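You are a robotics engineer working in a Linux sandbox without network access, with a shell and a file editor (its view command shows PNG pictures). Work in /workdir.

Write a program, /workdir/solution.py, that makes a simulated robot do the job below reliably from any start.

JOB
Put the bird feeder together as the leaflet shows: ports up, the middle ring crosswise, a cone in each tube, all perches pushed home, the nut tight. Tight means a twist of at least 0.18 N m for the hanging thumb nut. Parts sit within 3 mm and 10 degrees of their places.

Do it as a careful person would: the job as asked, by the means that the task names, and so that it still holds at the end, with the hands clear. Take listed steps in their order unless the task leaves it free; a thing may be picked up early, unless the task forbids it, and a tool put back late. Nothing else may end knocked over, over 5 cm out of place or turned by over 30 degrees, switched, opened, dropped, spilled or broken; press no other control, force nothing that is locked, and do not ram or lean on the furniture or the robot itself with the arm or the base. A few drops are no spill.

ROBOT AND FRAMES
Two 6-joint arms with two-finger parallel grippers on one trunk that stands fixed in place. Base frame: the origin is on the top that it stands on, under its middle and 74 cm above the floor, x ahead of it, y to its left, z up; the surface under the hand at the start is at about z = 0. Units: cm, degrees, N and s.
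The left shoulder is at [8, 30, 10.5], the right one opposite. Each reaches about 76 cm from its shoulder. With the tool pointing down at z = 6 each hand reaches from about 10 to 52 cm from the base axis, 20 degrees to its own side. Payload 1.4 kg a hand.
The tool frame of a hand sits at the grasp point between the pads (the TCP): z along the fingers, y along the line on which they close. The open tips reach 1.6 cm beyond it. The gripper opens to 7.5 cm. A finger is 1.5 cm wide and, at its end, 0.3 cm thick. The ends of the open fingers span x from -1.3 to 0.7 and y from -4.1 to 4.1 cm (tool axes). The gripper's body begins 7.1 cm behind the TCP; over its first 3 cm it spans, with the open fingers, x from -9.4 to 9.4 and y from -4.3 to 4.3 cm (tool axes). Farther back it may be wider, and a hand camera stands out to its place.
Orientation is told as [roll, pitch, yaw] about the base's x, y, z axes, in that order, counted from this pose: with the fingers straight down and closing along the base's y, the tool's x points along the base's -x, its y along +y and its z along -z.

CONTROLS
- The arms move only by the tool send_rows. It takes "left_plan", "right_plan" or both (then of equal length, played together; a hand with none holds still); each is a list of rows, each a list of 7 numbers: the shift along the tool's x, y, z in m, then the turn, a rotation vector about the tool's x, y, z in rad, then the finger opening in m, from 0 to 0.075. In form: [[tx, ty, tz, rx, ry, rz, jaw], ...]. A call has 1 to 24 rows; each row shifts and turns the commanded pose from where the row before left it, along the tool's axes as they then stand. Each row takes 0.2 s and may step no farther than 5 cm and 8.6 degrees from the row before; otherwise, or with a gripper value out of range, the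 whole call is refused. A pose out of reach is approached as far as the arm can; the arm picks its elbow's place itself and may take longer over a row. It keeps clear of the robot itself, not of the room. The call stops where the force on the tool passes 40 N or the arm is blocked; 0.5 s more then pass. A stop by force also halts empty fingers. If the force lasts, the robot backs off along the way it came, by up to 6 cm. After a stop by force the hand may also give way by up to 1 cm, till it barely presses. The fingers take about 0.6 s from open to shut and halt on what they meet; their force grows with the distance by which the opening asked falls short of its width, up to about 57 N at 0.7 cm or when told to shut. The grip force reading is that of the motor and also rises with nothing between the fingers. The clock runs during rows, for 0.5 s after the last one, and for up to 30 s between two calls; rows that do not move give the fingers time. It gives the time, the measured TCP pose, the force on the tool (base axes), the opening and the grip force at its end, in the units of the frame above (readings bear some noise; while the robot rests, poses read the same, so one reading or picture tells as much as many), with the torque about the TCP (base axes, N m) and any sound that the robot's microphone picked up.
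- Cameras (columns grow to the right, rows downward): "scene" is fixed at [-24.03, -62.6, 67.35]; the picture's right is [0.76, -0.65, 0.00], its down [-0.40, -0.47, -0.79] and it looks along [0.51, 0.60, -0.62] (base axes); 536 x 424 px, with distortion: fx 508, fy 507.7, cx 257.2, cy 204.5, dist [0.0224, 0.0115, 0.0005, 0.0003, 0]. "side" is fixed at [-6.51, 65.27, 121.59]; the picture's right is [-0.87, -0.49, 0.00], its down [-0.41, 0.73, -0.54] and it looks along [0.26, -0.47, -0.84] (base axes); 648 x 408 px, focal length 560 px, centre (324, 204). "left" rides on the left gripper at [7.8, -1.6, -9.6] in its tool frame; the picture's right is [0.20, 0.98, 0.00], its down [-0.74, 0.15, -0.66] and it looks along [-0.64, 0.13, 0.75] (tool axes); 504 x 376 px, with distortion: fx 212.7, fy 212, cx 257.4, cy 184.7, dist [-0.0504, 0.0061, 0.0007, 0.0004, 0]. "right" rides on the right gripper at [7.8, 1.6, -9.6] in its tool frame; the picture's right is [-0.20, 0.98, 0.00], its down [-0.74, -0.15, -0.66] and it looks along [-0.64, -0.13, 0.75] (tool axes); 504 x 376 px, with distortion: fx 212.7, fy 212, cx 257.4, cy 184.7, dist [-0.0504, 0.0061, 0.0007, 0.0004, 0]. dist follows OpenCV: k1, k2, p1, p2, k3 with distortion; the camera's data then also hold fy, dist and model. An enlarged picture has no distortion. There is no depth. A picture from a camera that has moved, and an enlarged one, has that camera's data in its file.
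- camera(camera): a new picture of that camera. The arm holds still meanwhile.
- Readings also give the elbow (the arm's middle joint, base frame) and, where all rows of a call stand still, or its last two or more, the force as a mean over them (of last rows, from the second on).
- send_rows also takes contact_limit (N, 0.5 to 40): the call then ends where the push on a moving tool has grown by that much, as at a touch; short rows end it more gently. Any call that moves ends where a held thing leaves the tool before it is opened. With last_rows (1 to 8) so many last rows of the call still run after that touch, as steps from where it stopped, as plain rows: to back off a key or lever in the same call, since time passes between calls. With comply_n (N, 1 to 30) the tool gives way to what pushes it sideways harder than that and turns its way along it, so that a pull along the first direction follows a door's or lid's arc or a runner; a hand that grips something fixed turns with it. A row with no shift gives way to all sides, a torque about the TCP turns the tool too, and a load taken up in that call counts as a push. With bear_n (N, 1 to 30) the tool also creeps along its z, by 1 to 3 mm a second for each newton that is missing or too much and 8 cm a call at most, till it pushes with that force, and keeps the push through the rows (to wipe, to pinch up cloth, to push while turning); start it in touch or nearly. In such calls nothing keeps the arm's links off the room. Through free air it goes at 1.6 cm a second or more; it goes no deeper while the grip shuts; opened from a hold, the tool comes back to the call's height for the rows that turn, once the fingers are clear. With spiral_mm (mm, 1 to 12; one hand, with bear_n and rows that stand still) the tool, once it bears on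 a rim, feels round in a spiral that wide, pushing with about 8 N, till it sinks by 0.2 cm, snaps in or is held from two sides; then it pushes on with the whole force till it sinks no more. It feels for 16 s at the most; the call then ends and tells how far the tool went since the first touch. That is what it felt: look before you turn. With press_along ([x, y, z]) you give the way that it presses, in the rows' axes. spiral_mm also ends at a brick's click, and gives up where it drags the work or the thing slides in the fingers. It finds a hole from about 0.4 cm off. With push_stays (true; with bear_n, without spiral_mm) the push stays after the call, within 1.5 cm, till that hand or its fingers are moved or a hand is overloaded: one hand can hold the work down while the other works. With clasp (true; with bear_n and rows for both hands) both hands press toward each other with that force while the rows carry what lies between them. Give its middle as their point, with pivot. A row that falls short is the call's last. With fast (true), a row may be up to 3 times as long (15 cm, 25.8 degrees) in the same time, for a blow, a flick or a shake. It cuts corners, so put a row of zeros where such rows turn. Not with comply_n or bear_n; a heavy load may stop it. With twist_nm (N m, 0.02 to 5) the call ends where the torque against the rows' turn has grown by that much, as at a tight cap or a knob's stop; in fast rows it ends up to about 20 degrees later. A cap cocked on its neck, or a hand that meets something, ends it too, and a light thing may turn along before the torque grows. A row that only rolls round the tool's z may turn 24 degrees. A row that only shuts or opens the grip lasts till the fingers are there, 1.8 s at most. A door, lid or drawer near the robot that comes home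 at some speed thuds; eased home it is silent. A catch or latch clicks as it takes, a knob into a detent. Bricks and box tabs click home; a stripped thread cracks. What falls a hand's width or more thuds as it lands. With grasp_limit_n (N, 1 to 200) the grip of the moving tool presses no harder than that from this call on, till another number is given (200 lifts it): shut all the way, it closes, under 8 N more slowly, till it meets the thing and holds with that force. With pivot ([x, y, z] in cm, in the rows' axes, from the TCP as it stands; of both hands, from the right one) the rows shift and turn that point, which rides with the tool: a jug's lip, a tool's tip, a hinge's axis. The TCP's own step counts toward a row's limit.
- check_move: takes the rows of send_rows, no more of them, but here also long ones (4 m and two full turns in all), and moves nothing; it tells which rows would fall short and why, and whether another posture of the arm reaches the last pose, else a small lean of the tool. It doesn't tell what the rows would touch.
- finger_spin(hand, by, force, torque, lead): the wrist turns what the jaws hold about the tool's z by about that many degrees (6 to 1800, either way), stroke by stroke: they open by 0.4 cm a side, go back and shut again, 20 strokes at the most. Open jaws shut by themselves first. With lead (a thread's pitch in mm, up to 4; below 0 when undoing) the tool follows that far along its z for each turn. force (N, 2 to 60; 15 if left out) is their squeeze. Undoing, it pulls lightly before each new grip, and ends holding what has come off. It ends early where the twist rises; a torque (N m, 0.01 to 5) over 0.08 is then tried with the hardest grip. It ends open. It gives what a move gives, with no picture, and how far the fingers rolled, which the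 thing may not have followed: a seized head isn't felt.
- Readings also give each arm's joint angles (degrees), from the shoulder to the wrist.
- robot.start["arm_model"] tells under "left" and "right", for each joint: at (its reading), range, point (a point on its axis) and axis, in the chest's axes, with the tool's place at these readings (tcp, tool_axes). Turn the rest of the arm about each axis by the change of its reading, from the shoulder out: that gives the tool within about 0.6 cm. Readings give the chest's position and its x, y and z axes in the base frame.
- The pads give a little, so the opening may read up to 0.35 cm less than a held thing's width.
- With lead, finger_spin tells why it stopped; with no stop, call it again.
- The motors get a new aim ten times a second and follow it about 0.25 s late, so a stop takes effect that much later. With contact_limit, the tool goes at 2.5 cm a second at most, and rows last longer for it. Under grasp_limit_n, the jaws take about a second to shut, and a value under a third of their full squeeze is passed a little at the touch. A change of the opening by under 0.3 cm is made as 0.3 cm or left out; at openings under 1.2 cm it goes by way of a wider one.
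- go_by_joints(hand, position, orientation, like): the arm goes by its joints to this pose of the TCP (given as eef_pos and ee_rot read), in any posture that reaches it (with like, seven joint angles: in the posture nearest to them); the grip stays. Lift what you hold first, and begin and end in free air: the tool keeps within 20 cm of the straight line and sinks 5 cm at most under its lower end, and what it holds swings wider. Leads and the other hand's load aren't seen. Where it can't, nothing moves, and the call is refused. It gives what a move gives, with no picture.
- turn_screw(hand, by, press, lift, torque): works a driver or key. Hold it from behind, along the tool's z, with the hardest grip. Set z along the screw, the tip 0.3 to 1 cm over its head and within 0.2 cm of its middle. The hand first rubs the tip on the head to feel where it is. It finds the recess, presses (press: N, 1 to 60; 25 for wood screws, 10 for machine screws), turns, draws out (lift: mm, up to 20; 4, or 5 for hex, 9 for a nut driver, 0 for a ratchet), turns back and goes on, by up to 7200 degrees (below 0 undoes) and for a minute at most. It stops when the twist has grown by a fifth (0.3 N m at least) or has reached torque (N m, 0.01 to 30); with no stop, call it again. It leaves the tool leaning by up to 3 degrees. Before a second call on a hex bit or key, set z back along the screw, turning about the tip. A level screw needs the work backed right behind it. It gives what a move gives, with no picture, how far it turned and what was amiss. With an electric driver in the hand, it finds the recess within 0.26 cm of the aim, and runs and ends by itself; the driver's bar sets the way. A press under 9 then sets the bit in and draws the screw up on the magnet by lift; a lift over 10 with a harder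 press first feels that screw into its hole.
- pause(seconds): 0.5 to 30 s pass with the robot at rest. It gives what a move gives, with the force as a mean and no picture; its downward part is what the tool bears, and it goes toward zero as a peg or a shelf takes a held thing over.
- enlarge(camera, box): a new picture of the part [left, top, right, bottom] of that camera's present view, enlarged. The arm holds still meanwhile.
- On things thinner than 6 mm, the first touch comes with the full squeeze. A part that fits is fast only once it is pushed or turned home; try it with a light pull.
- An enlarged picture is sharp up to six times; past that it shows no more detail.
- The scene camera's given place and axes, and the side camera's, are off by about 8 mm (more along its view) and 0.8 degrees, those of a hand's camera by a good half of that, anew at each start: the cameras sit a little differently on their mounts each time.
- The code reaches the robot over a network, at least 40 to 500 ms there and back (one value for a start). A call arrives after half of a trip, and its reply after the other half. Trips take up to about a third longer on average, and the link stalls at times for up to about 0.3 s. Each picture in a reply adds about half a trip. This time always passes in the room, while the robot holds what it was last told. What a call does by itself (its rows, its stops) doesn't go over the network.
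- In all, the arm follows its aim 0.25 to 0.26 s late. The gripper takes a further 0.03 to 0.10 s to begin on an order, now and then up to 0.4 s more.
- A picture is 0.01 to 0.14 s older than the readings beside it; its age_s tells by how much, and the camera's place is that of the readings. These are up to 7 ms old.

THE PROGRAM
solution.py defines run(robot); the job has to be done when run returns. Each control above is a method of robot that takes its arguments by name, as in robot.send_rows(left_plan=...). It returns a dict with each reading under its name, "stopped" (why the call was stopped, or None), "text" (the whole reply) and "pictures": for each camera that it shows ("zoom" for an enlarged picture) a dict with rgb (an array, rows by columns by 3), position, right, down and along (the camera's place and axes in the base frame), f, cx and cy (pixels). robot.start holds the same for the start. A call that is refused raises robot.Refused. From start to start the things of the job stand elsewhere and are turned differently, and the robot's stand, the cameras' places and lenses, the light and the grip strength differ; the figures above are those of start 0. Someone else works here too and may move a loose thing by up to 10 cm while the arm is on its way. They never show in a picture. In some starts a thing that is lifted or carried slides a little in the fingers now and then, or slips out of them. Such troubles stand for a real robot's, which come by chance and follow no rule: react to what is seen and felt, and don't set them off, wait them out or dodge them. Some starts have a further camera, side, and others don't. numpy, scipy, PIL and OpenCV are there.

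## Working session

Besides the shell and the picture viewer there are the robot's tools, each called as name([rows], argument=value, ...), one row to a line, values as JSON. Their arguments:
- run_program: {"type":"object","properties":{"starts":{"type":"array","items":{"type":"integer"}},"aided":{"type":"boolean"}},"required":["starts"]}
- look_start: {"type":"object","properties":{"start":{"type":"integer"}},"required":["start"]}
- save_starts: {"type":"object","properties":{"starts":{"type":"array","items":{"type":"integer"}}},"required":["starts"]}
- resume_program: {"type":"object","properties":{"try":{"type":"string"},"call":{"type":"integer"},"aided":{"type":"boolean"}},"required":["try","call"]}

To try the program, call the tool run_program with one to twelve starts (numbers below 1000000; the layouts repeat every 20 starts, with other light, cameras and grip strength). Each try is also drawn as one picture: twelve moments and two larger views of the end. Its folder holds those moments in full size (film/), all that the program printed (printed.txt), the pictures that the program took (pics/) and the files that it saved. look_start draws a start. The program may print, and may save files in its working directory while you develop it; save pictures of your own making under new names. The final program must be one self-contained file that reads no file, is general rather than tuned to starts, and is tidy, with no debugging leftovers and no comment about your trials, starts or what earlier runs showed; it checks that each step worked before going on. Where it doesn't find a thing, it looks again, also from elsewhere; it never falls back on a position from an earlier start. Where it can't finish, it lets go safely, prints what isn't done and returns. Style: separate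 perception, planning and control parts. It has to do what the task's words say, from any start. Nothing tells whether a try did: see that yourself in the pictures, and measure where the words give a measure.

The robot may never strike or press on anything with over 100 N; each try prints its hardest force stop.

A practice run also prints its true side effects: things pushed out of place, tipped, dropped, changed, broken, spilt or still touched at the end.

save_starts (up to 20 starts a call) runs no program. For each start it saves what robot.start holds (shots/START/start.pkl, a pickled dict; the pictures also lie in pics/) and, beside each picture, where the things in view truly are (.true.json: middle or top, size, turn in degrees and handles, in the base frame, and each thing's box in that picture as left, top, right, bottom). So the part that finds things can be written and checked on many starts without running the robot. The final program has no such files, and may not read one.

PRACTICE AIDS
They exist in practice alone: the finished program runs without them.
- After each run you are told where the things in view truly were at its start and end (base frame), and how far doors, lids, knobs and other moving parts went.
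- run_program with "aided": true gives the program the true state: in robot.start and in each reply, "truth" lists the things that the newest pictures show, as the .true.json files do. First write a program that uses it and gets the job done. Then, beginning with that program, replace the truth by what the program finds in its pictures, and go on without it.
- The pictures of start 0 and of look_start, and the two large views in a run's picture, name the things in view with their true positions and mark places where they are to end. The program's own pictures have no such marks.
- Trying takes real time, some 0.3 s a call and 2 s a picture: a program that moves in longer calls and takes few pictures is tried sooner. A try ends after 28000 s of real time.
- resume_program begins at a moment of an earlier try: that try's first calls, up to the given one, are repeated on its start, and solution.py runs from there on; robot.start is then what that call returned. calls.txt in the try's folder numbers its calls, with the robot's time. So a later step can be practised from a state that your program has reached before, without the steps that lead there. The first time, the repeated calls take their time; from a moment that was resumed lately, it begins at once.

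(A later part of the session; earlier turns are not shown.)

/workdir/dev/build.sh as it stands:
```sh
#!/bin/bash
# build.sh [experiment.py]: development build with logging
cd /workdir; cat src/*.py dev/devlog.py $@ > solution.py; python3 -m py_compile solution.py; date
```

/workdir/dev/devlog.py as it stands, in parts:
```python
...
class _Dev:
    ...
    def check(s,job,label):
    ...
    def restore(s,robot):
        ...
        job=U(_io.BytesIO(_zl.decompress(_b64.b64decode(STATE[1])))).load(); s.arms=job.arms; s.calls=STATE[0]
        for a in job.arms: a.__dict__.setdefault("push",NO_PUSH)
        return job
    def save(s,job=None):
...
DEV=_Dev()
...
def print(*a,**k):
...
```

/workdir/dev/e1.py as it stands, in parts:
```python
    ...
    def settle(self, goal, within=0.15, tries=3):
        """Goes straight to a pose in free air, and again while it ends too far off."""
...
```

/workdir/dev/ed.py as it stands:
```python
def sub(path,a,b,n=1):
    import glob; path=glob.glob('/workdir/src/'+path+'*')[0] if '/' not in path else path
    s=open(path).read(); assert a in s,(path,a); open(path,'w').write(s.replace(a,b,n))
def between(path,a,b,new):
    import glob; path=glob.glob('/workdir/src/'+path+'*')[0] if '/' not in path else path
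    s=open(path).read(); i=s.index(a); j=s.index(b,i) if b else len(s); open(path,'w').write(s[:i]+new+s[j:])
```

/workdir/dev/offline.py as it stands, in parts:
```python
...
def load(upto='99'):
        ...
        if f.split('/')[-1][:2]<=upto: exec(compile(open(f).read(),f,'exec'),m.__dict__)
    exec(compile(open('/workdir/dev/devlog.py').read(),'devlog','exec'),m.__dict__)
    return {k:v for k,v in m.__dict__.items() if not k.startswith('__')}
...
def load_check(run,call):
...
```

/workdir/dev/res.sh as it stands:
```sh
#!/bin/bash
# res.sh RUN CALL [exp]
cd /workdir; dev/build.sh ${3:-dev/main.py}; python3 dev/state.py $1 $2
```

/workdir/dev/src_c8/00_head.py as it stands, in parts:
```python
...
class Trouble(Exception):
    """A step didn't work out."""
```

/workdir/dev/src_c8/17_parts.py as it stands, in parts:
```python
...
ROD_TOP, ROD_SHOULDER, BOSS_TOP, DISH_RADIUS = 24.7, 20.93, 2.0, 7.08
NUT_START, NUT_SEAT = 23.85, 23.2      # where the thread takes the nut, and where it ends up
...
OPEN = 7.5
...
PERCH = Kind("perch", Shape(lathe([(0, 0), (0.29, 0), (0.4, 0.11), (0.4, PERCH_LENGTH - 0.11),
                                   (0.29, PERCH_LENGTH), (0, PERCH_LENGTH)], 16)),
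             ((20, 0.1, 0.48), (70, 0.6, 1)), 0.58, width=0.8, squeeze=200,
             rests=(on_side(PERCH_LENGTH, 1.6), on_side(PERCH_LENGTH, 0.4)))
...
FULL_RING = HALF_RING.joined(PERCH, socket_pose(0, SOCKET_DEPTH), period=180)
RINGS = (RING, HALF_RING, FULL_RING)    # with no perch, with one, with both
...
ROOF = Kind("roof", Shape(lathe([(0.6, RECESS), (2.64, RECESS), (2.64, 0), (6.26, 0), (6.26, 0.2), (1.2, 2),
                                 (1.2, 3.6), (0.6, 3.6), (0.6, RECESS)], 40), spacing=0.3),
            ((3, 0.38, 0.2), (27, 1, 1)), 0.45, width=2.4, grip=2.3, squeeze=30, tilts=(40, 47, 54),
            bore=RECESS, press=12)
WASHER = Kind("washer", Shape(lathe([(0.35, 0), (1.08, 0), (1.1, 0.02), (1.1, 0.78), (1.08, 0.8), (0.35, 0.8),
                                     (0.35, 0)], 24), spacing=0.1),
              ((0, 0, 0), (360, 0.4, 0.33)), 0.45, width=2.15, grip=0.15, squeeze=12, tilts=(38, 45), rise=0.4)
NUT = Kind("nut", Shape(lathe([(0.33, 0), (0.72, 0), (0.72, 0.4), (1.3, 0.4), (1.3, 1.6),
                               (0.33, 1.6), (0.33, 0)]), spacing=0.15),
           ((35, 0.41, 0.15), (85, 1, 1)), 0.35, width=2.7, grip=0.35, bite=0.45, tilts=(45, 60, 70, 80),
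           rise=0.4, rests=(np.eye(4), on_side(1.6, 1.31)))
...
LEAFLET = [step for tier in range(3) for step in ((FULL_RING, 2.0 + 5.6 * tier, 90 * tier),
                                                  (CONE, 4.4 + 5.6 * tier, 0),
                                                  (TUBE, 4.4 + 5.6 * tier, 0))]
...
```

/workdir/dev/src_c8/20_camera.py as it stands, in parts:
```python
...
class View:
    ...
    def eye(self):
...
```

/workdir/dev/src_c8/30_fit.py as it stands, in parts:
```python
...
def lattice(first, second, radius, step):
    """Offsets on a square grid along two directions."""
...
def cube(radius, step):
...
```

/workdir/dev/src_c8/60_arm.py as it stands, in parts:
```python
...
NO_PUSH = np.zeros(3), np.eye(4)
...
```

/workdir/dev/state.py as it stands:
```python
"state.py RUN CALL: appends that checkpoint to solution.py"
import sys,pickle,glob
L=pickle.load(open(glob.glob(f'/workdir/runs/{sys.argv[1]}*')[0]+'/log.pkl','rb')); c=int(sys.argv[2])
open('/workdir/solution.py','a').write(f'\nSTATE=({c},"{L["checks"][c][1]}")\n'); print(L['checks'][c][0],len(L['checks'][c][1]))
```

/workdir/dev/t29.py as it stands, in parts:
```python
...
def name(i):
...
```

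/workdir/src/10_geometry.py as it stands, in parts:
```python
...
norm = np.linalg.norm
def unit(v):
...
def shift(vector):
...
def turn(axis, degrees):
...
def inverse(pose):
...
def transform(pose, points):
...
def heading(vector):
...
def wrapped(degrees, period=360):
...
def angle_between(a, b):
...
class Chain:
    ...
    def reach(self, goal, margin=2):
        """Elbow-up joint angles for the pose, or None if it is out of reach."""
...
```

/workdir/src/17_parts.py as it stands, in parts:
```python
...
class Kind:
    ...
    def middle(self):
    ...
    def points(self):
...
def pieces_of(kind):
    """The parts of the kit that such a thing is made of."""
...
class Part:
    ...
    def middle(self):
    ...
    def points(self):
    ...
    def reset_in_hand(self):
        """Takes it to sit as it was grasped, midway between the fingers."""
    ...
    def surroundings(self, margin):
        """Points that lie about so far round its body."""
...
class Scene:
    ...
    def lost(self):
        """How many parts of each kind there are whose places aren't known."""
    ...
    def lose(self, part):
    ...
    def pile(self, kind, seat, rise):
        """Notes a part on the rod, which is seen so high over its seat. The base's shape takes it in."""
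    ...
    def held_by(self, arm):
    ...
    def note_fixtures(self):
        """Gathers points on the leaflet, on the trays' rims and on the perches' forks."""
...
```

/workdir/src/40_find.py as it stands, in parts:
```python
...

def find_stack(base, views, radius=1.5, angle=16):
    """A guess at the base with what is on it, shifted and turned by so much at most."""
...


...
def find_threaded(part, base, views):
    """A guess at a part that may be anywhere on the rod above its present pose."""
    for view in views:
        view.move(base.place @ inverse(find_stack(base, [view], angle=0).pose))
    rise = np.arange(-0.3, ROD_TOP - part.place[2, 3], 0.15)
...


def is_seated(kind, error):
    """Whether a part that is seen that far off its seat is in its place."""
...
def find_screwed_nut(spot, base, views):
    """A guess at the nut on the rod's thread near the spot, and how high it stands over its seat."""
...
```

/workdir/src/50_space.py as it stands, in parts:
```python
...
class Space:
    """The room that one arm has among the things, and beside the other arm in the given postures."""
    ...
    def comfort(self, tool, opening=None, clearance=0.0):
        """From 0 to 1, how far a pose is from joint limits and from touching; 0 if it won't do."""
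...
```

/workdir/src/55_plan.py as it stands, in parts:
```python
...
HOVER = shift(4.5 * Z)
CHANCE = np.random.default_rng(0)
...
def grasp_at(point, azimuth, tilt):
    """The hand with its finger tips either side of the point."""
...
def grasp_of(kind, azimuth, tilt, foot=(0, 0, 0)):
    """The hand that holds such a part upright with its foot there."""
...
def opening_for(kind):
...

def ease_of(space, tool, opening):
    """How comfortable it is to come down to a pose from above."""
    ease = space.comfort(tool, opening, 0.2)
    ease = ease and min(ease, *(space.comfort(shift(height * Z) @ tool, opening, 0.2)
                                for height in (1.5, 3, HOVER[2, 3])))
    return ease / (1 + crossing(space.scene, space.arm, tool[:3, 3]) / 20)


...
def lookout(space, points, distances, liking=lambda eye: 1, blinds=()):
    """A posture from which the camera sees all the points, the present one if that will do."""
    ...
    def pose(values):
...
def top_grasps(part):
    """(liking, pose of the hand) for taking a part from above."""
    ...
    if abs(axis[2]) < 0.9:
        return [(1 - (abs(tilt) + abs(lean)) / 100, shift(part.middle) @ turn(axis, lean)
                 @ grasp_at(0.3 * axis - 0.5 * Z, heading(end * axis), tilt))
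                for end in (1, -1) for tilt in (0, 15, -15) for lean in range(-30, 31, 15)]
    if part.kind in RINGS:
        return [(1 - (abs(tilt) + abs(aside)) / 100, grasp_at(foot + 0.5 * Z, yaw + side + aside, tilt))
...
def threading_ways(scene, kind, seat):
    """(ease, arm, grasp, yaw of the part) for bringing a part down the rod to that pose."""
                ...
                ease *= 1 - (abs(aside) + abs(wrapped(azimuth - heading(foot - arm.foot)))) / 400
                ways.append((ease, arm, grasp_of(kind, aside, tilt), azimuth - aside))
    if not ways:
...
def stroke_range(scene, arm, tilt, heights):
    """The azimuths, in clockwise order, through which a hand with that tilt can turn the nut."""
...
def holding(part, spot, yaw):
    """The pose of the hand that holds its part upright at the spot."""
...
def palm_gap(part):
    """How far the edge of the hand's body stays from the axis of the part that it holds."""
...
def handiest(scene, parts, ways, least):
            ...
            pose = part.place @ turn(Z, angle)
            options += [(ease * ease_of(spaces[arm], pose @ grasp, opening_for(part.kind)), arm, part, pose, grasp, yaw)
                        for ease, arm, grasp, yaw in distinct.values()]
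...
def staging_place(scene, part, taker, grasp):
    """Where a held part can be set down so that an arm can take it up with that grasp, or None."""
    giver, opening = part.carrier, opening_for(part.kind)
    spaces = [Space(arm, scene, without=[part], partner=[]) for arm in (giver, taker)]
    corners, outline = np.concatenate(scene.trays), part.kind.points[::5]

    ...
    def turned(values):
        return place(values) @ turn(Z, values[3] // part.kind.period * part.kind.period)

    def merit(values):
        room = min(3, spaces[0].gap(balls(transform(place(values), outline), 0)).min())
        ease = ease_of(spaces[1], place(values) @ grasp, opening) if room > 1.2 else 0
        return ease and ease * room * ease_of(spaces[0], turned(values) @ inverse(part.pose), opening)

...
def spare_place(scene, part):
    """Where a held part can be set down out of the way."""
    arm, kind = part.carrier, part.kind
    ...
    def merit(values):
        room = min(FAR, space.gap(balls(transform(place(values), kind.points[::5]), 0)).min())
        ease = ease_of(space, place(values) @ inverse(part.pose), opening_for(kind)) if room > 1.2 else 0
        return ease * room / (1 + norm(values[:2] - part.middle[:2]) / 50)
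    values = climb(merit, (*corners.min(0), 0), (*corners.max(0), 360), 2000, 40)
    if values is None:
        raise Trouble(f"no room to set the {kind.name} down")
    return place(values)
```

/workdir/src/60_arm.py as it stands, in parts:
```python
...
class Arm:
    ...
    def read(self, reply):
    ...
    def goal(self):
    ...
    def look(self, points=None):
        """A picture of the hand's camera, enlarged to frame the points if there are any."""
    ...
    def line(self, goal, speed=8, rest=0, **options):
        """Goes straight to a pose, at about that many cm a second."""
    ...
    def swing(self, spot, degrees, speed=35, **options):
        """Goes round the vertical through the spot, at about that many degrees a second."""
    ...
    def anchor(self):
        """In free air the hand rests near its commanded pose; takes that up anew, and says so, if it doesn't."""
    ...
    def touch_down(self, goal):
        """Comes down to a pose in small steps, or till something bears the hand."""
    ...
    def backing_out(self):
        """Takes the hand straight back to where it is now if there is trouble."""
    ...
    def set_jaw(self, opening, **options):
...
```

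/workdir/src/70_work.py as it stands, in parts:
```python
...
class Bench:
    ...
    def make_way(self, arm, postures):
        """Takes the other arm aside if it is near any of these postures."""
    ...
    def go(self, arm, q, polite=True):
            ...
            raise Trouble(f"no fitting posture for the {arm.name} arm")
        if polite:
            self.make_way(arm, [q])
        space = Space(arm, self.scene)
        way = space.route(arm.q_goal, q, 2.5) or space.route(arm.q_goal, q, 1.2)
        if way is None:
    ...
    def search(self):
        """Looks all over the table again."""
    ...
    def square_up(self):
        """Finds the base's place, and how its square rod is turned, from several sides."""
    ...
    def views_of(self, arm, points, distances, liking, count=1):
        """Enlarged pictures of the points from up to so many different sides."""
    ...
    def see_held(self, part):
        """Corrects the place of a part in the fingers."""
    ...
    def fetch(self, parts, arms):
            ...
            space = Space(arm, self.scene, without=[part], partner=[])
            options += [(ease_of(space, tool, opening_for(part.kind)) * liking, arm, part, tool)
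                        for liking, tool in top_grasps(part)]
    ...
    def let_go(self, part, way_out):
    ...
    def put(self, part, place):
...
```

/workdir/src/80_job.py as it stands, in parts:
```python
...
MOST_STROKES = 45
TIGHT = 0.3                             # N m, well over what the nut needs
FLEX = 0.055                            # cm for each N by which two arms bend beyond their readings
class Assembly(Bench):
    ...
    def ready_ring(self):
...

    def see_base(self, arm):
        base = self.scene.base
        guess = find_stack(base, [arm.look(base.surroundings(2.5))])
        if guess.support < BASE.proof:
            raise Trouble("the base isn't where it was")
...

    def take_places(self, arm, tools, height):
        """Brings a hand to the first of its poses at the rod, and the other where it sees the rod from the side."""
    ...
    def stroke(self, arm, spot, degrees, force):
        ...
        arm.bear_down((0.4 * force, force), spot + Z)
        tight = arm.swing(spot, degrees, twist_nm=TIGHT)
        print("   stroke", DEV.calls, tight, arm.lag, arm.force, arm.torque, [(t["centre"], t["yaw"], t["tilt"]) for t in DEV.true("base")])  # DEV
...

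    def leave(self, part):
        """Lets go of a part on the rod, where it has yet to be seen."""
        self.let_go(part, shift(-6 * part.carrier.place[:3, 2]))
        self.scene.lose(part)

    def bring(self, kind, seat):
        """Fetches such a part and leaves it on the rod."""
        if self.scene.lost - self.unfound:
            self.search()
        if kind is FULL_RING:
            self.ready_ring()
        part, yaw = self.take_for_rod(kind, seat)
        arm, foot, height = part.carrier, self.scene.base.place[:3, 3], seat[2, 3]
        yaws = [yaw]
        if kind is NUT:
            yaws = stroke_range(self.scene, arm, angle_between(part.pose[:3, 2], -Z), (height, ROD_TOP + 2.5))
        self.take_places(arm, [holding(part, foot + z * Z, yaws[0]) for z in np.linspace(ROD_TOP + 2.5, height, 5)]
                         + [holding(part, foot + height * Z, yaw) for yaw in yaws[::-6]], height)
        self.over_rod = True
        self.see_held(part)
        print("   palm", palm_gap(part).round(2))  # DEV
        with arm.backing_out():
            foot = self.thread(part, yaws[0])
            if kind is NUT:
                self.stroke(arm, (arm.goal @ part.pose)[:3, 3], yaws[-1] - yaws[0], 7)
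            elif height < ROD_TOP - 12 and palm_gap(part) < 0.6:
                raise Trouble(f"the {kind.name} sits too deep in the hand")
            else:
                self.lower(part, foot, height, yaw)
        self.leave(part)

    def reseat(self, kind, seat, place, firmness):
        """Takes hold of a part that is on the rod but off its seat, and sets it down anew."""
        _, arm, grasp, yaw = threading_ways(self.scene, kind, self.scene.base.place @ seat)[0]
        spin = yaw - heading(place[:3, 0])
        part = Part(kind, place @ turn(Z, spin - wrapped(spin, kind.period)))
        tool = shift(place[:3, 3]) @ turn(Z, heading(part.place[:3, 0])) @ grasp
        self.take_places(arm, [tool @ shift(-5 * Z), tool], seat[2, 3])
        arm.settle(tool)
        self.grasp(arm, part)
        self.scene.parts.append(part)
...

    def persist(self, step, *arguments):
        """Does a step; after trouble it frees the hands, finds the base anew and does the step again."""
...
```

```bash
cd /workdir/dev; cat > e21.py <<'EOF'
from ed import *
between('80','    def leave(self','    def persist(self','''    def leave(self, part):
        """Lets go of a part on the rod, where it has yet to be seen."""
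        self.scene.lose(part)
        self.scene.unchecked = Part(part.kind, inverse(self.scene.base.place) @ part.place)
        self.let_go(part, shift(-min(part.kind.width / 2 + 3.3, 6) * part.carrier.place[:3, 2]))

    def bring(self, kind, seat):
        """Fetches such a part and leaves it on the rod."""
        if self.scene.lost - self.unfound:
            self.search()
        if kind is FULL_RING:
            self.ready_ring()
        part, yaw = self.take_for_rod(kind, seat)
        arm, foot, height = part.carrier, self.scene.base.place[:3, 3], seat[2, 3]
        yaws = [yaw]
        if kind is NUT:
            yaws = stroke_range(self.scene, arm, angle_between(part.pose[:3, 2], -Z), (height, ROD_TOP + 2.5))
        self.take_places(arm, [holding(part, foot + z * Z, yaws[0]) for z in np.linspace(ROD_TOP + 2.5, height, 5)]
                         + [holding(part, foot + height * Z, yaw) for yaw in yaws[::-6]])
        self.over_rod = True
        self.see_held(part)
        print("   palm", palm_gap(part).round(2))  # DEV
        with arm.backing_out():
            foot = self.thread(part, yaws[0])
            if height < ROD_TOP - 12 and palm_gap(part) < 0.6:
                raise Trouble(f"the {kind.name} sits too deep in the hand")
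            if kind is not NUT:
                self.lower(part, foot, height, yaw)
        if kind is NUT:
            arm.line(holding(part, foot + height * Z, yaws[0]), 2)
            self.stroke(arm, foot + height * Z, 0.7 * (yaws[-1] - yaws[0]), 7)
        self.leave(part)

    def reseat(self, kind, seat, place, firmness):
        """Takes hold of a part that is on the rod but off its seat, and presses it there."""
        _, arm, grasp, yaw = threading_ways(self.scene, kind, self.scene.base.place @ seat)[0]
        spin = yaw - heading(place[:3, 0])
        part = Part(kind, place @ turn(Z, spin - wrapped(spin, kind.period)))
        tool = shift(place[:3, 3]) @ turn(Z, heading(part.place[:3, 0])) @ grasp
        self.take_places(arm, [tool @ shift(-5 * Z), tool])
        with arm.backing_out():
            arm.settle(tool)
            self.grasp(arm, part)
        self.scene.parts.append(part)
        self.see_held(part)
        self.lower(part, self.sight_rod(part, seat[2, 3]), seat[2, 3], yaw, firmness)
        self.leave(part)

    def see_threaded(self, kind, seat):
        """The pose of such a part on the rod, or None. Unless it is plainly seated, more views are taken."""
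        base = self.scene.base
        part = Part(kind, base.place @ seat)
        marks = np.r_[part.middle + lattice(X, Y, kind.radius, kind.radius), [part.middle + 4 * Z, base.middle]]
        for count in (1, 2):
            views = [view for arm in self.arms for view in self.views_of(
                arm, marks, (17, 32), lambda eye: 1 - abs(unit(eye - part.middle)[2] - 0.3) / 3, count)]
            if not views:
                raise Trouble("the rod can't be seen")
            guess = find_threaded(part, base, views)
            place = guess.pose if guess.support > max(kind.proof, 0.35) else None
            if place is not None and is_seated(kind, inverse(part.place) @ place):
                break
        self.scene.unchecked = None if place is None else Part(kind, inverse(base.place) @ place)
        return place

    def mount(self, kind, height, angle):
        """Puts such a part on the rod, unless it is there already, and sees to it that it sits right."""
        base, seat = self.scene.base, shift(height * Z) @ turn(Z, angle)
        if not self.over_rod or not self.scene.lost[pieces_of(kind)[0]] or self.see_threaded(kind, seat) is None:
            self.bring(kind, seat)
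        for firmness in (1.4, 1.8, 2.2):
            self.see_base(max(self.arms, key=lambda arm: norm(arm.place[:2, 3] - base.middle[:2])))
            place = self.see_threaded(kind, seat)
            print("   TRUE", [(t["name"][-5:], t["centre"], t["yaw"], t["tilt"]) for t in sorted(DEV.truth or [], key=lambda t: -t["centre"][2] - 99 * ("base" in t["name"])) if norm(t["centre"][:2] - base.middle[:2]) < 3][:3])  # DEV
            if place is None:
                break
            if is_seated(kind, inverse(base.place @ seat) @ place):
                self.scene.pile(kind, seat, place[2, 3] - height)
                self.over_rod = False
                return
            self.reseat(kind, seat, place, firmness)
        raise Trouble(f"the {kind.name} isn't on its seat")

    def tighten(self):
        """Screws the nut down, stroke by stroke, till it is tight on the washer."""
        base = self.scene.base
        options = [(stroke_range(self.scene, arm, tilt, (NUT_SEAT, NUT_START)), arm, tilt)
                   for arm in self.arms for tilt in (60, 52, 68)]
        yaws, arm, tilt = max(options, key=lambda option: len(option[0]))
        spot = transform(base.place, (NUT_SEAT + NUT_START) / 2 * Z)
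        print("   strokes", arm.name, tilt, yaws[0], yaws[-1])  # DEV
        self.take_places(arm, [grasp_of(NUT, yaw, tilt, spot) for yaw in np.linspace(yaws[-1], yaws[0], 7)])
        stops, weight = 0, 16
        for _ in range(MOST_STROKES):
            views = [arm.look(spot + cube(2.5, 2.5))]
            arm.swing(spot, yaws[0] - heading(arm.goal[:3, 2]))
            nut, gap = find_screwed_nut(spot, base, views + [arm.look(spot + cube(2.5, 2.5))])
            if nut.support < NUT.proof:
                raise Trouble("the nut isn't to be seen on the rod")
            spot, down = nut.pose[:3, 3], gap - self.scene.rise < 0.3
            arm.settle(grasp_of(NUT, yaws[0], tilt, spot), 0.12)
            arm.set_jaw(0, grasp_limit_n=40)
            stops = stops + 1 if self.stroke(arm, spot, yaws[-1] - yaws[0], weight if down else 7) else 0
            arm.set_jaw(opening_for(NUT))
            if _ % 5 == 4: DEV.check(self, "stroke%d" % _)  # DEV
            if down:
                before = heading(base.place[:3, 0])
                self.see_base(arm.partner, 90)
                if abs(wrapped(heading(base.place[:3, 0]) - before, 180)) > 12:     # it has turned along
                    weight = min(weight + 4, 26)
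            if stops > 1:
                DEV.nut = arm, spot, yaws, tilt  # DEV
                arm.set_jaw(OPEN)
                if not down:
                    raise Trouble("the nut sticks above the washer")
                return
        raise Trouble("the nut doesn't get tight")

    def free_hands(self):
        """Sets down what the hands hold."""
        for arm in self.arms:
            part, arm.push = self.scene.held_by(arm), NO_PUSH
            if part is None or arm.width < 0.3 or arm.jaw:
                arm.set_jaw(max(arm.jaw, arm.width + 1.8))
                self.scene.lose(part)
            elif norm((part.middle - self.scene.base.middle)[:2]) < 1.5 and part.place[2, 3] < ROD_TOP - 0.3:
                self.leave(part)
            else:
                part.reset_in_hand()
                self.put(part, spare_place(self.scene, part) if part.kind in RINGS else part.origin)
            arm.jaw = OPEN

''')
sub('80','def take_places(self, arm, tools, height):','def take_places(self, arm, tools):')
sub('80','''    def see_base(self, arm):
        base = self.scene.base
        guess = find_stack(base, [arm.look(base.surroundings(2.5))])
''','''    def see_base(self, arm, angle=16):
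        """Corrects the place of the base, which may have turned by up to that angle."""
        base = self.scene.base
        guess = find_stack(base, [arm.look(base.surroundings(2.5))], angle=angle)
''')
sub('40','def find_stack(base, views, radius=1.5, angle=16):','def find_stack(base, views, radius=1.5, angle=0):')
sub('40','find_stack(base, [view], angle=0)','find_stack(base, [view])')
sub('80','TIGHT = 0.3                             #','TIGHT = 0.28                            #')
sub('80','arm.swing(spot, degrees, twist_nm=TIGHT)','arm.swing(spot, degrees, 25, twist_nm=TIGHT)')
# go / put / spare place
sub('70','''        if polite:
            self.make_way(arm, [q])
        space''','''        if polite:
            self.make_way(arm, [q])
        arm.anchor()
        space''')
sub('70','''            self.see_held(part)
        arm.touch_down(place @ inverse(part.pose))
''','''            self.see_held(part)
            if Space(arm, self.scene, without=[part]).comfort(shift(0.5 * Z) @ place @ inverse(part.pose)):
                tool = place @ inverse(part.pose)
        arm.touch_down(tool)
''')
sub('55','''    if values is None:
        raise Trouble(f"no room to set the {kind.name} down")
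    return place(values)
''','''    return part.origin if values is None else place(values)
''')
sub('55','"""Where a held part can be set down out of the way."""','"""Where a held part can be set down out of the way, if need be where it came from."""')
sub('55','''    """How comfortable it is to come down to a pose from above."""
    ease = space.comfort(tool, opening, 0.2)
    ease = ease and min(ease, *(space.comfort(shift(height * Z) @ tool, opening, 0.2)
                                for height in (1.5, 3, HOVER[2, 3])))
''','''    """How comfortable it is to come down to a pose from above, and to shut the fingers on such a part."""
    ease = space.comfort(tool, opening_for(kind), 0.2)
    ease = ease and min(ease, 2 * space.comfort(tool, kind.width),
                        *(space.comfort(shift(height * Z) @ tool, opening_for(kind), 0.2)
                          for height in (1.5, 3, HOVER[2, 3])))
''')
sub('55','def ease_of(space, tool, opening):','def ease_of(space, tool, kind):')
sub('55','pose @ grasp, opening_for(part.kind))','pose @ grasp, part.kind)')
sub('55','giver, opening = part.carrier, opening_for(part.kind)','giver, kind = part.carrier, part.kind')
sub('55','np.concatenate(scene.trays), part.kind.points[::5]','np.concatenate(scene.trays), kind.points[::5]')
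sub('55','values[3] // part.kind.period * part.kind.period','values[3] // kind.period * kind.period')
sub('55','place(values) @ grasp, opening)','place(values) @ grasp, kind)')
sub('55','turned(values) @ inverse(part.pose), opening)','turned(values) @ inverse(part.pose), kind)')
sub('55','place(values) @ inverse(part.pose), opening_for(kind))','place(values) @ inverse(part.pose), kind)')
sub('70','ease_of(space, tool, opening_for(part.kind))','ease_of(space, tool, part.kind)')
sub('55','''        return [(1 - (abs(tilt) + abs(lean)) / 100, shift(part.middle) @ turn(axis, lean)
                 @ grasp_at(0.3 * axis - 0.5 * Z, heading(end * axis), tilt))
                for end in (1, -1) for tilt in (0, 15, -15) for lean in range(-30, 31, 15)]
''','''        return [(0.5 + under - (abs(tilt) + abs(lean)) / 100, shift(part.middle) @ turn(axis, lean)
                 @ grasp_at(0.3 * axis - under * Z, heading(end * axis), tilt))
                for end in (1, -1) for under in (0.5, 0.25) for tilt in (0, 15, -15) for lean in range(-30, 31, 15)]
''')
sub('55','''                ways.append((ease, arm,''','''                ways.append((ease * CHANCE.uniform(0.93, 1), arm,''')
sub('/workdir/dev/devlog.py','''        for a in job.arms: a.__dict__.setdefault("push",NO_PUSH)
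''','''        job.__dict__.setdefault('skew',None); sc=job.scene
        if sc and not hasattr(sc,'forks'):
            sc.unchecked,sc.rise,sc.forks=None,0,[]; sc.mounted=[Part(k,shift(h*Z)@turn(Z,a)) for (k,h,a),_ in zip(LEAFLET,sc.mounted)]; sc.note_fixtures()
''')
EOF
PYTHONPATH=. python3 e21.py; cd ..; dev/build.sh dev/main.py; cat dev/offline.py
```

```text
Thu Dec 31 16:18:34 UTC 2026
import glob,pickle,sys,time
def load(upto='99'):
    g={'__name__':'sol'}
    import types
    m=types.ModuleType('sol'); sys.modules['sol']=m
    for f in sorted(glob.glob('/workdir/src/*.py')):
        if f.split('/')[-1][:2]<=upto: exec(compile(open(f).read(),f,'exec'),m.__dict__)
    exec(compile(open('/workdir/dev/devlog.py').read(),'devlog','exec'),m.__dict__)
    return {k:v for k,v in m.__dict__.items() if not k.startswith('__')}
globals().update(load())
np.set_printoptions(precision=2,suppress=True,linewidth=200)
class Obj: pass
def load_run(run):
    if '/' not in run: run=sorted(glob.glob(f'/workdir/runs/{run}*'))[0]
    L=pickle.load(open(run+'/log.pkl','rb')); V=[]
    for d in L['views']:
        v=View.__new__(View); v.__dict__.update(d); v.blinds=[]; v._ridges={}; V.append(v)
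        if v.rgb.ndim<3: v.rgb=cv2.imdecode(v.rgb,1)
        for p,w in d.get('hands',[]): v.blinds+=hand_shapes(p,w)
    L['views']=V; A={}
    for d in L['arms']:
        a=Obj(); a.__dict__.update(d)
        for k in('chain','motors'): c=Chain.__new__(Chain); c.__dict__.update(d[k]); setattr(a,k,c)
        A[a.name]=a
    L['arms']=A
    return L
def sheet(ims,cols,out='/workdir/dev/m.png',labels=None,flip=True):
    h=max(i.shape[0] for i in ims); w=max(i.shape[1] for i in ims); W=np.zeros((h*((len(ims)+cols-1)//cols),w*cols,3),np.uint8)
    for k,i in enumerate(ims):
        W[h*(k//cols):h*(k//cols)+i.shape[0],w*(k%cols):w*(k%cols)+i.shape[1]]=i[::-1,::-1] if flip else i
        if labels: cv2.putText(W,str(labels[k]),(w*(k%cols)+3,h*(k//cols)+13),0,.45,(255,0,0),1,cv2.LINE_AA)
    cv2.imwrite(out,W[...,::-1])

def overlay(view,px,su,scale=1,crop=None):
    im=view.rgb; o=np.zeros(2)
    if crop and len(px):
        c=(px.min(0)+px.max(0))/2; half=max((px.max(0)-px.min(0)).max()/2*1.15,20); o=c-half; scale=crop/(2*half)
        im=cv2.warpAffine(im,np.array([[scale,0,-o[0]*scale],[0,scale,-o[1]*scale]]),(crop,crop),flags=cv2.INTER_CUBIC)
    else: im=cv2.warpAffine(im,np.array([[scale,0,0],[0,scale,0.]]),(int(im.shape[1]*scale),int(im.shape[0]*scale)),flags=cv2.INTER_LINEAR)
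    for p,s in zip((px-o)*scale,su): cv2.circle(im,tuple(int(x) for x in p*16),12,(255,255,255) if s>.4 else (255,0,0),-1,cv2.LINE_AA,4)
    return im
def fit_images(rec,V,**k): return [overlay(V[i],px,su,**k) for i,_,px,su in rec['views']]
def rectify(v,T,a,b,ra,rb,o=np.zeros(3),s=50):
    A,B=np.meshgrid(np.arange(ra[0],ra[1],1/s),np.arange(rb[0],rb[1],1/s))
    im=read_pixels(v.rgb,v.project(transform(T,o+A[...,None]*a+B[...,None]*b))); im=np.uint8(255*(im/255.)**.6)
    for k in range(int(np.ceil(ra[0])),int(ra[1])+1):
        for m in range(int(np.ceil(rb[0])),int(rb[1])+1): cv2.circle(im,(int((k-ra[0])*s),int((m-rb[0])*s)),1,(255,0,0) if k and m else (0,255,0),-1)
        cv2.putText(im,str(k),(int((k-ra[0])*s),10),0,.35,(255,0,0),1)
    for m in range(int(np.ceil(rb[0])),int(rb[1])+1): cv2.putText(im,str(m),(0,int((m-rb[0])*s)),0,.35,(255,0,0),1)
    return im
def load_check(run,call):
    import io,zlib,base64
    L=pickle.load(open(glob.glob(f'/workdir/runs/{run}*')[0]+'/log.pkl','rb')); G=sys.modules['sol'].__dict__
    class U(pickle.Unpickler):
        def persistent_load(u,k): return None if k=='robot' else G[k]
    return U(io.BytesIO(zlib.decompress(base64.b64decode(L['checks'][call][1])))).load()
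```

```bash
cd /workdir; grep -c "self.skew" src/80_job.py; grep -n "COMPLIANCE" src/*.py; grep "== call" runs/027_start80/dev.txt | cut -c1-60; ls runs | tail -12
```

```text
4
src/10_geometry.py:12:COMPLIANCE = 0.01 / np.array([350, 380, 380, 20, 20, 20])       # radians for each N cm
src/10_geometry.py:129:        return COMPLIANCE * (force @ self.jacobian(q, rider)[1][:3])
== call 134 step1 t=174 real 373
== call 158 step2 t=236 real 434
== call 343 step3 t=563 real 1034
== call 401 step4 t=649 real 1173
== call 454 step5 t=728 real 1297
== call 595 trouble t=976 real 1752
== call 834 step6 t=1351 real 2262
== call 892 step7 t=1439 real 2398
== call 943 step8 t=1520 real 2521
== call 1175 step9 t=1887 real 3332
== call 1232 step10 t=1972 real 3467
== call 1284 step11 t=2046 real 3597
== call 1339 step12 t=2122 real 3750
== call 1388 step13 t=2193 real 3873
== call 1438 step14 t=2278 real 4050
== call 1510 stroke4 t=2431 real 4370
== call 1567 stroke9 t=2541 real 4645
== call 1625 stroke14 t=2651 real 4969
== call 1663 step15 t=2721 real 5181
026_start78
026_start79
027_start80
027_start81
027_start82
027_start83
027_start85
027_start86
027_start87
027_start89
027_start90
027_start91
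```

```bash
cd /workdir/dev; cat > t70.py <<'EOF'
from offline import *
import re
def ck(run,label):
    c=[int(m.group(1)) for m in re.finditer(r'== call (\d+) '+label+' ',open(f'/workdir/runs/{run}/dev.txt').read())]
    if not c: return None
    job=load_check(run,c[0]); sc=job.scene
    if not hasattr(sc,'forks'):
        sc.unchecked,sc.rise,sc.forks=None,0,[]; sc.mounted=[Part(k,shift(h*Z)@turn(Z,a)) for (k,h,a),_ in zip(LEAFLET,sc.mounted)]; sc.note_fixtures()
    return job
if __name__=='__main__':
  for s in sys.argv[1:]:
    run=f'027_start{s}'; job=ck(run,'step2'); sc=job.scene; t=time.time()
    out=[]
    for part in sc.parts:
        if part.kind in(PERCH,NUT):
            best=[]
            for arm in job.arms:
                sp=Space(arm,sc,without=[part],partner=[])
                best.append(max(ease_of(sp,tool,part.kind)*l for l,tool in top_grasps(part)))
            out.append('%s %.2f/%.2f'%(part.kind.name[0],*best))
    print(s,' '.join(out),round(time.time()-t))
    for kind,h in((FULL_RING,2),(ROOF,18.8),(WASHER,22.4)):
        seat=shift(h*Z); ways=threading_ways(sc,kind,sc.base.place@seat)
        for arm in job.arms:
            w=[w for w in ways if w[1] is arm]
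            if not w: print('  none',kind.name,arm.name); continue
            _,_,grasp,yaw=w[0]; foot=sc.base.place[:3,3]
            tools=[shift(foot+z*Z)@turn(Z,yaw)@grasp for z in np.linspace(ROD_TOP+2.5,h,5)]; postures=[arm.chain.reach(t) for t in tools]
            def liking(eye):
                return (0.4 + 0.6 * abs(unit((eye - foot) * (1, 1, 0)) @ tools[0][:3, 1]) ** 2 - abs(eye[2] - ROD_TOP + 4) / 60 - max(0, 20 - norm((eye - foot)[:2])) / 15)
            for marks in (foot + np.r_[np.linspace(0 * Z, (ROD_TOP + 3) * Z, 12), ROD_TOP * Z + lattice(X, Y, 1.5, 1.5)],):
                q=lookout(Space(arm.partner,sc,partner=postures),marks,(20,32),liking)
                if q is None: print('  NO LOOKOUT',kind.name,arm.name)
EOF
(timeout 550 python3 t70.py 80 83 > o1.txt 2>&1 &  timeout 550 python3 t70.py 85 91 > o2.txt 2>&1; wait); cut -c1-110 o1.txt o2.txt
```

```text
80 p 0.00/0.65 p 0.00/0.65 p 0.00/0.65 p 0.00/0.65 p 0.00/0.65 p 0.00/0.65 n 0.00/0.55 2
   climb lookout [0.7 0.7 0.7 0.7] [ -3.   5.  -4. -15.  55.   7. -18.  24.]
   climb lookout [0.7  0.7  0.69 0.7 ] [ 6.  2. -6. 15. 52. -4. 30. 32.]
   climb lookout [0.7 0.7 0.7 0.7] [ -1.   2.  -1. -13.  63. -10.  32.  27.]
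   climb lookout [0.7 0.7 0.7 0.7] [ -4.   1.  -1. -26.  68. -17. -40.  28.]
83 p 0.00/0.65 p 0.00/0.65 p 0.00/0.57 p 0.00/0.65 p 0.00/0.65 p 0.00/0.46 n 0.00/0.55 2
   climb lookout [0.7  0.63 0.7  0.7 ] [  0.   1. -10.  24.  40.  17.  33.  32.]
   climb lookout [0.7 0.7 0.7 0.7] [-7.  2. -4.  4. 50. 19. -3. 24.]
   climb lookout [0.69 0.7  0.66 0.7 ] [-3.  4. -2. 24. 55. 20. 36. 27.]
   climb lookout [0.7  0.7  0.68 0.7 ] [-7.  4. -6. 30. 52. 11. -1. 31.]
   climb lookout [0.7 0.7 0.7 0.7] [-3. -0. -5. 29. 42. 21. 32. 24.]
   climb lookout [0.65 0.66 0.66 0.69] [ -3.   6. -10.  16.  42.  -3. -17.  28.]
85 p 0.00/0.65 p 0.00/0.65 p 0.00/0.65 p 0.00/0.65 p 0.00/0.60 p 0.00/0.65 n 0.00/0.32 2
   climb lookout [0.67 0.7  0.7  0.7 ] [ 2. -7. -6. 43. 38. 21. 17. 22.]
   climb lookout [0.7 0.7 0.7 0.7] [ -6.  -4.  -1. -19.  61. -11. -35.  26.]
   climb lookout [0.7  0.7  0.7  0.61] [ -3.   2.  -9. -41.  42. -24.   2.  31.]
   climb lookout [0.7 0.7 0.7 0.7] [ -4.  -2.  -4.  -7.  60.  -1. -35.  31.]
   climb lookout [0.69 0.7  0.7  0.7 ] [ -7.  -2.  -9. -34.  40. -16.  11.  25.]
   climb lookout [0.69 0.7  0.7  0.7 ] [ -7.  -1.  -5. -16.  45. -18. -29.  25.]
91 p 0.00/0.65 p 0.00/0.48 p 0.00/0.65 p 0.00/0.65 p 0.00/0.60 p 0.00/0.65 n 0.00/0.78 1
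   climb lookout [ 0.7   0.64 -0.6  -1.02] [ 4. -6. -5. 63. 36. 23. 14. 23.]
```

```bash
cd /workdir; tail -3 dev/o2.txt | cut -c1-150; grep -c "NO LOOK\|none\|Error" dev/o1.txt dev/o2.txt; python3 - <<'EOF'
import ast,builtins,glob
src=''.join(open(f).read() for f in sorted(glob.glob('/workdir/src/*.py')))
tree=ast.parse(src)
defined=set(dir(builtins))|{'DEV'}
for n in ast.walk(tree):
    if isinstance(n,(ast.FunctionDef,ast.ClassDef)): defined.add(n.name)
    elif isinstance(n,ast.Name) and isinstance(n.ctx,ast.Store): defined.add(n.id)
    elif isinstance(n,ast.arg): defined.add(n.arg)
    elif isinstance(n,ast.alias): defined.add(n.asname or n.name)
    elif isinstance(n,ast.ExceptHandler) and n.name: defined.add(n.name)
print({n.id for n in ast.walk(tree) if isinstance(n,ast.Name) and n.id not in defined})
import symtable
top=symtable.symtable(src,'s','exec'); G={s.get_name() for s in top.get_symbols() if s.is_assigned() or s.is_imported() or s.is_namespace()}|set(dir(builtins))|{'DEV'}
def walk(t):
    for s in t.get_symbols():
        if s.is_global() and s.get_name() not in G: print('UNDEFINED',t.get_name(),s.get_name())
    for c in t.get_children(): walk(c)
walk(top)
EOF
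cat > dev/lint.py <<'EOF'
import ast,builtins,glob,symtable,sys,re
src=open(sys.argv[1]).read() if len(sys.argv)>1 else ''.join(open(f).read() for f in sorted(glob.glob('/workdir/src/*.py')))
top=symtable.symtable(src,'s','exec'); G={s.get_name() for s in top.get_symbols() if s.is_assigned() or s.is_imported() or s.is_namespace()}
def walk(t):
    for s in t.get_symbols():
        if s.is_global() and s.get_name() not in G|set(dir(builtins))|({'DEV'} if len(sys.argv)<2 else set()): print('UNDEFINED',t.get_name(),s.get_name())
    for c in t.get_children(): walk(c)
walk(top)
names=G|{n.name for n in ast.walk(ast.parse(src)) if isinstance(n,ast.FunctionDef)}
print('unused',[n for n in names if len(re.findall(r'\b'+n+r'\b',src))<2])
EOF
python3 dev/lint.py; dev/res.sh 027_start80 1339
```

```text
   climb lookout [0.69 0.7  0.7  0.7 ] [ -7.  -1.  -5. -16.  45. -18. -29.  25.]
91 p 0.00/0.65 p 0.00/0.48 p 0.00/0.65 p 0.00/0.65 p 0.00/0.60 p 0.00/0.65 n 0.00/0.78 1
   climb lookout [ 0.7   0.64 -0.6  -1.02] [ 4. -6. -5. 63. 36. 23. 14. 23.]
dev/o1.txt:0
dev/o2.txt:0
set()
unused ['on_level', 'ConvexHull']
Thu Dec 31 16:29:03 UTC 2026
step12 1275208
```

```bash
cd /workdir; grep -n "def on_level" -B1 -A7 src/*.py; cd dev; PYTHONPATH=. python3 -c "
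from ed import *
sub('00','import ConvexHull, cKDTree','import cKDTree')
"; cat > main.py <<'EOF'

def main(robot):
    global ATTEMPTS
    b=DEV.restore(robot); again=b is not None and getattr(b,'label','').startswith('trouble')
    if b is None: b=Assembly(robot); b.step=0
    steps=[(b.survey,),(b.square_up,)]+[(b.mount,*s) for s in LEAFLET]+[(b.tighten,)]
    if again and b.surveyed: b.persist(lambda:(b.free_hands(),b.square_up()))
    try:
        while b.step<min(len(steps),globals().get('LAST',99)):
            ATTEMPTS=3 if b.step==14 else 6
            b.persist(*steps[b.step]); b.step+=1; DEV.check(b,'step%d'%b.step)
    except Trouble as t: print('!! GAVE UP',t)
    b.withdraw(); print('END step',b.step)
EOF
cd ..; dev/build.sh dev/main.py
```

```text
src/20_camera.py-55-
src/20_camera.py:56:    def on_level(self, pixels, height):
src/20_camera.py-57-        """Where the pixels' rays meet the level plane at that height."""
src/20_camera.py-58-        rays = self.local_rays(pixels) @ self.pose[:3, :3].T
src/20_camera.py-59-        return self.eye + rays * ((height - self.eye[2]) / np.minimum(rays[:, 2:], -1e-3))
src/20_camera.py-60-
src/20_camera.py-61-    def shows(self, pixels, border=0):
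src/20_camera.py-62-        return np.all((pixels >= border) & (pixels <= self.size - 1 - border), axis=-1)
src/20_camera.py-63-
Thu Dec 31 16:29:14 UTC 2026
```

run_program(starts=[84,88], aided=true)

```text
start 84: the program ran to its end; ended at 2920 s after 1598 calls; force stops 0; side effects: none; picture: runs/028_start84/film.png
truly, at the start (base frame, cm): bird feeder base middle [26.0, -3.0, 12.4], turned -90.0 degrees; port ring middle [38.5, 36.2, 1.9], turned -91.0 degrees; yellow seed cone middle [38.3, 18.6, 1.7], turned -91.0 degrees; clear seed tube middle [38.4, 26.0, 2.3], turned -91.0 degrees; wooden perch middle [26.6, -27.3, 2.0], turned -90.0 degrees; wooden perch middle [26.6, -39.7, 2.0], turned -90.0 degrees; port ring middle [28.5, 36.4, 1.9], turned -91.0 degrees; yellow seed cone middle [28.3, 18.8, 1.7], turned -91.0 degrees; clear seed tube middle [28.4, 26.2, 2.3], turned -91.0 degrees; wooden perch middle [21.6, -27.3, 2.0], turned -90.0 degrees; wooden perch middle [21.6, -39.7, 2.0], turned -90.0 degrees; port ring middle [18.5, 36.5, 1.9], turned -91.0 degrees; yellow seed cone middle [18.3, 18.9, 1.7], turned -91.0 degrees; clear seed tube middle [18.4, 26.3, 2.3], turned -91.0 degrees; wooden perch middle [16.6, -27.3, 2.0], turned -90.0 degrees; wooden perch middle [16.6, -39.7, 2.0], turned -90.0 degrees
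truly, at the end (base frame, cm): bird feeder base middle [26.4, -3.2, 12.4], turned -90.0 degrees; port ring middle [26.4, -3.2, 9.1], turned 90.0 degrees; yellow seed cone middle [26.4, -3.2, 5.7], turned 164.0 degrees; clear seed tube middle [26.4, -3.2, 6.3], turned 150.0 degrees; wooden perch middle [26.4, 2.9, 8.5], turned -90.0 degrees; wooden perch middle [32.5, -3.2, 2.9], turned 0.0 degrees; port ring middle [26.4, -3.2, 3.5], turned 0.0 degrees; yellow seed cone middle [26.4, -3.2, 11.3], turned 169.0 degrees; clear seed tube middle [26.4, -3.2, 11.9], turned -124.0 degrees; wooden perch middle [32.5, -3.3, 14.1], turned 180.0 degrees; wooden perch middle [20.4, -3.2, 2.9], turned 180.0 degrees; port ring middle [26.4, -3.2, 14.7], turned 0.0 degrees; yellow seed cone middle [26.4, -3.2, 16.9], turned -144.0 degrees; clear seed tube middle [26.4, -3.2, 17.5], turned -149.0 degrees; wooden perch middle [20.3, -3.2, 14.1], turned 0.0 degrees; wooden perch middle [26.4, -9.2, 8.5], turned -90.0 degrees
== call 1579 step15 t=2883 real 5623
 e19 t=2879 real 5618
   stack [ 0.05 -0.06  0.02  0.17  0.18  1.11] 0.53
== call 1579 step15 t=2883 real 5623
END step 15
real 5656 cpu 583 calls 1598 pics 492

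start 88: the program ran to its end; ended at 2420 s after 1566 calls; force stops 0; side effects: none; picture: runs/028_start88/film.png
truly, at the start (base frame, cm): bird feeder base middle [26.0, -3.0, 12.4], turned -90.0 degrees; port ring middle [39.5, 34.7, 1.9], turned -90.0 degrees; yellow seed cone middle [39.5, 17.1, 1.7], turned -90.0 degrees; clear seed tube middle [39.5, 24.5, 2.3], turned -90.0 degrees; wooden perch middle [27.9, -31.7, 2.0], turned -94.0 degrees; wooden perch middle [27.0, -44.0, 2.0], turned -94.0 degrees; port ring middle [29.5, 34.7, 1.9], turned -90.0 degrees; yellow seed cone middle [29.5, 17.1, 1.7], turned -90.0 degrees; clear seed tube middle [29.5, 24.5, 2.3], turned -90.0 degrees; wooden perch middle [22.9, -31.3, 2.0], turned -94.0 degrees; wooden perch middle [22.0, -43.7, 2.0], turned -94.0 degrees; port ring middle [19.5, 34.7, 1.9], turned -90.0 degrees; yellow seed cone middle [19.5, 17.1, 1.7], turned -90.0 degrees; clear seed tube middle [19.5, 24.5, 2.3], turned -90.0 degrees; wooden perch middle [17.9, -30.9, 2.0], turned -94.0 degrees; wooden perch middle [17.0, -43.3, 2.0], turned -94.0 degrees
truly, at the end (base frame, cm): bird feeder base middle [27.1, -3.1, 12.4], turned -98.0 degrees; port ring middle [27.1, -3.0, 9.1], turned 81.0 degrees; yellow seed cone middle [27.1, -3.0, 5.7], turned 157.0 degrees; clear seed tube middle [27.1, -3.1, 6.3], turned 142.0 degrees; wooden perch middle [33.1, -4.0, 2.9], turned 172.0 degrees; wooden perch middle [21.1, -2.3, 2.9], turned 172.0 degrees; port ring middle [27.1, -3.1, 3.5], turned -8.0 degrees; yellow seed cone middle [27.1, -3.0, 11.3], turned 159.0 degrees; clear seed tube middle [27.1, -3.0, 11.8], turned -76.0 degrees; wooden perch middle [28.1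, 2.9, 8.5], turned -99.0 degrees; wooden perch middle [26.1, -9.0, 8.5], turned -100.0 degrees; port ring middle [27.1, -3.1, 14.6], turned 172.0 degrees; yellow seed cone middle [27.1, -3.1, 16.8], turned 176.0 degrees; clear seed tube middle [27.1, -3.1, 17.4], turned 87.0 degrees; wooden perch middle [33.1, -3.9, 14.1], turned 172.0 degrees; wooden perch middle [21.1, -2.2, 14.1], turned 172.0 degrees
== call 1548 step15 t=2396 real 5072
 e19 t=2394 real 5069
   stack [ 0.23 -0.54 -0.14 -0.12 -0.02  3.12] 0.46
== call 1548 step15 t=2396 real 5072
END step 15
real 5096 cpu 592 calls 1566 pics 516
```

```bash
cd /workdir; cp -r src dev/src_c9; for s in 84 88; do echo == $s; grep -n "!!\|ASTRAY\|\[[0-9]*\] \(left\|right\)" runs/028_start$s/dev.txt | cut -c1-200 | head -30; grep "most" runs/028_start$s/dev.txt | tr '\n' ' '; grep "stroke \|   nut" runs/028_start$s/dev.txt | tail -14 | cut -c1-170; done
```

```text
== 84
457:   [1560] left stopped in row 3 (left hand): the torque grew by the amount asked; the commanded pose is now the measured one
461:   [1574] left stopped in row 5 (left hand): the torque grew by the amount asked; the commanded pose is now the measured one
   most 25    most 25    most 25    most 25    most 25    most 25    nut [26.02 -2.95 23.53] [0.06 0.21] 0.65 0.53 gap 0.30
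   stroke 1494 False [-0.1   0.04 -0.16] [-3.7  1.9  8. ] [-0.03  0.19  0.06] [([26.3, -3.2, 12.4], -91.0, 0)]
   nut [26.03 -2.93 23.52] [0.08 0.18] 0.71 0.52 gap 0.27
   stroke 1508 False [ 0.    0.1  -0.36] [-4.5  1.8  7.1] [-0.06  0.06  0.07] [([26.3, -3.2, 12.4], -91.0, 0)]
   nut [26.08 -2.94 23.47] [0.09 0.14] 0.65 0.51 gap 0.25
   stroke 1521 False [ 0.03  0.15 -0.48] [-5.4  0.9  6.8] [-0.1   0.11  0.  ] [([26.3, -3.2, 12.4], -91.0, 0)]
   nut [26.08 -2.91 23.43] [0.28 0.3 ] 0.67 0.51 gap 0.23
   stroke 1534 False [ 0.04  0.13 -0.43] [-6.2 -0.4  5.7] [-0.01 -0.08  0.09] [([26.3, -3.2, 12.4], -91.0, 0)]
   nut [26.1  -2.89 23.4 ] [0.21 0.33] 0.65 0.5 gap 0.23
   stroke 1548 False [ 0.08  0.17 -0.31] [-6.1  2.6  8.1] [-0.2  -0.19  0.26] [([26.4, -3.1, 12.4], -92.0, 0)]
   nut [26.16 -2.83 23.38] [0.04 0.29] 0.67 0.51 gap 0.22
   stroke 1560 True [0. 0. 0.] [-0.5  4.7 -0.1] [-0.11 -0.21  0.05] [([26.4, -3.1, 12.4], -92.0, 0)]
   nut [25.95 -2.91 23.31] [-0.44  0.22] 0.72 0.56 gap 0.17
   stroke 1574 True [0. 0. 0.] [2.  4.4 0.9] [-0.1  -0.19 -0.07] [([26.4, -3.2, 12.4], -90.0, 0)]
== 88
457:   [1529] left stopped in row 17 (left hand): the torque grew by the amount asked; the commanded pose is now the measured one
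461:   [1543] left stopped in row 7 (left hand): the torque grew by the amount asked; the commanded pose is now the measured one
   most 25    most 25    most 25    most 25    most 25    most 25    nut [26.34 -2.9  23.56] [0.32 0.79] 0.69 0.53 gap 0.37
   stroke 1463 False [ 0.26  0.13 -0.52] [-5.7 -0.8  6. ] [-0.19 -0.26  0.06] [([26.3, -3.2, 12.4], -90.0, 0)]
   nut [26.39 -2.75 23.51] [0.24 0.53] 0.74 0.51 gap 0.37
   stroke 1476 False [ 0.11  0.03 -0.34] [-4.6 -0.9  7.8] [-0.22 -0.11  0.07] [([26.3, -3.1, 12.4], -90.0, 0)]
   nut [26.42 -2.76 23.51] [0.56 0.71] 0.7 0.48 gap 0.40
   stroke 1491 False [ 0.18  0.1  -0.36] [-2.1  0.2  8.9] [-0.04 -0.13  0.06] [([26.4, -3.1, 12.4], -90.0, 0)]
   nut [26.4  -2.76 23.49] [0.5 0.6] 0.7 0.46 gap 0.40
   stroke 1504 False [ 0.18  0.08 -0.36] [-2.3 -0.4  9.1] [ 0.11 -0.14  0.08] [([26.4, -3.1, 12.4], -91.0, 0)]
   nut [26.46 -2.79 23.48] [0.53 0.69] 0.7 0.52 gap 0.45
   stroke 1517 False [ 0.13  0.1  -0.36] [-3.1 -1.4  9.6] [ 0.07 -0.09  0.22] [([26.4, -3.1, 12.4], -91.0, 0)]
   nut [26.47 -2.83 23.43] [0.52 0.55] 0.69 0.51 gap 0.44
   stroke 1529 True [0. 0. 0.] [1.7 0.8 2.9] [-0.2  -0.05 -0.06] [([27.0, -3.0, 12.4], -99.0, 0)]
   nut [26.9  -2.61 23.36] [0.27 0.54] 0.69 0.52 gap 0.41
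   stroke 1543 True [0. 0. 0.] [0.5 3.4 0.4] [ 0.03 -0.09 -0.1 ] [([27.1, -3.1, 12.4], -98.0, 0)]
```

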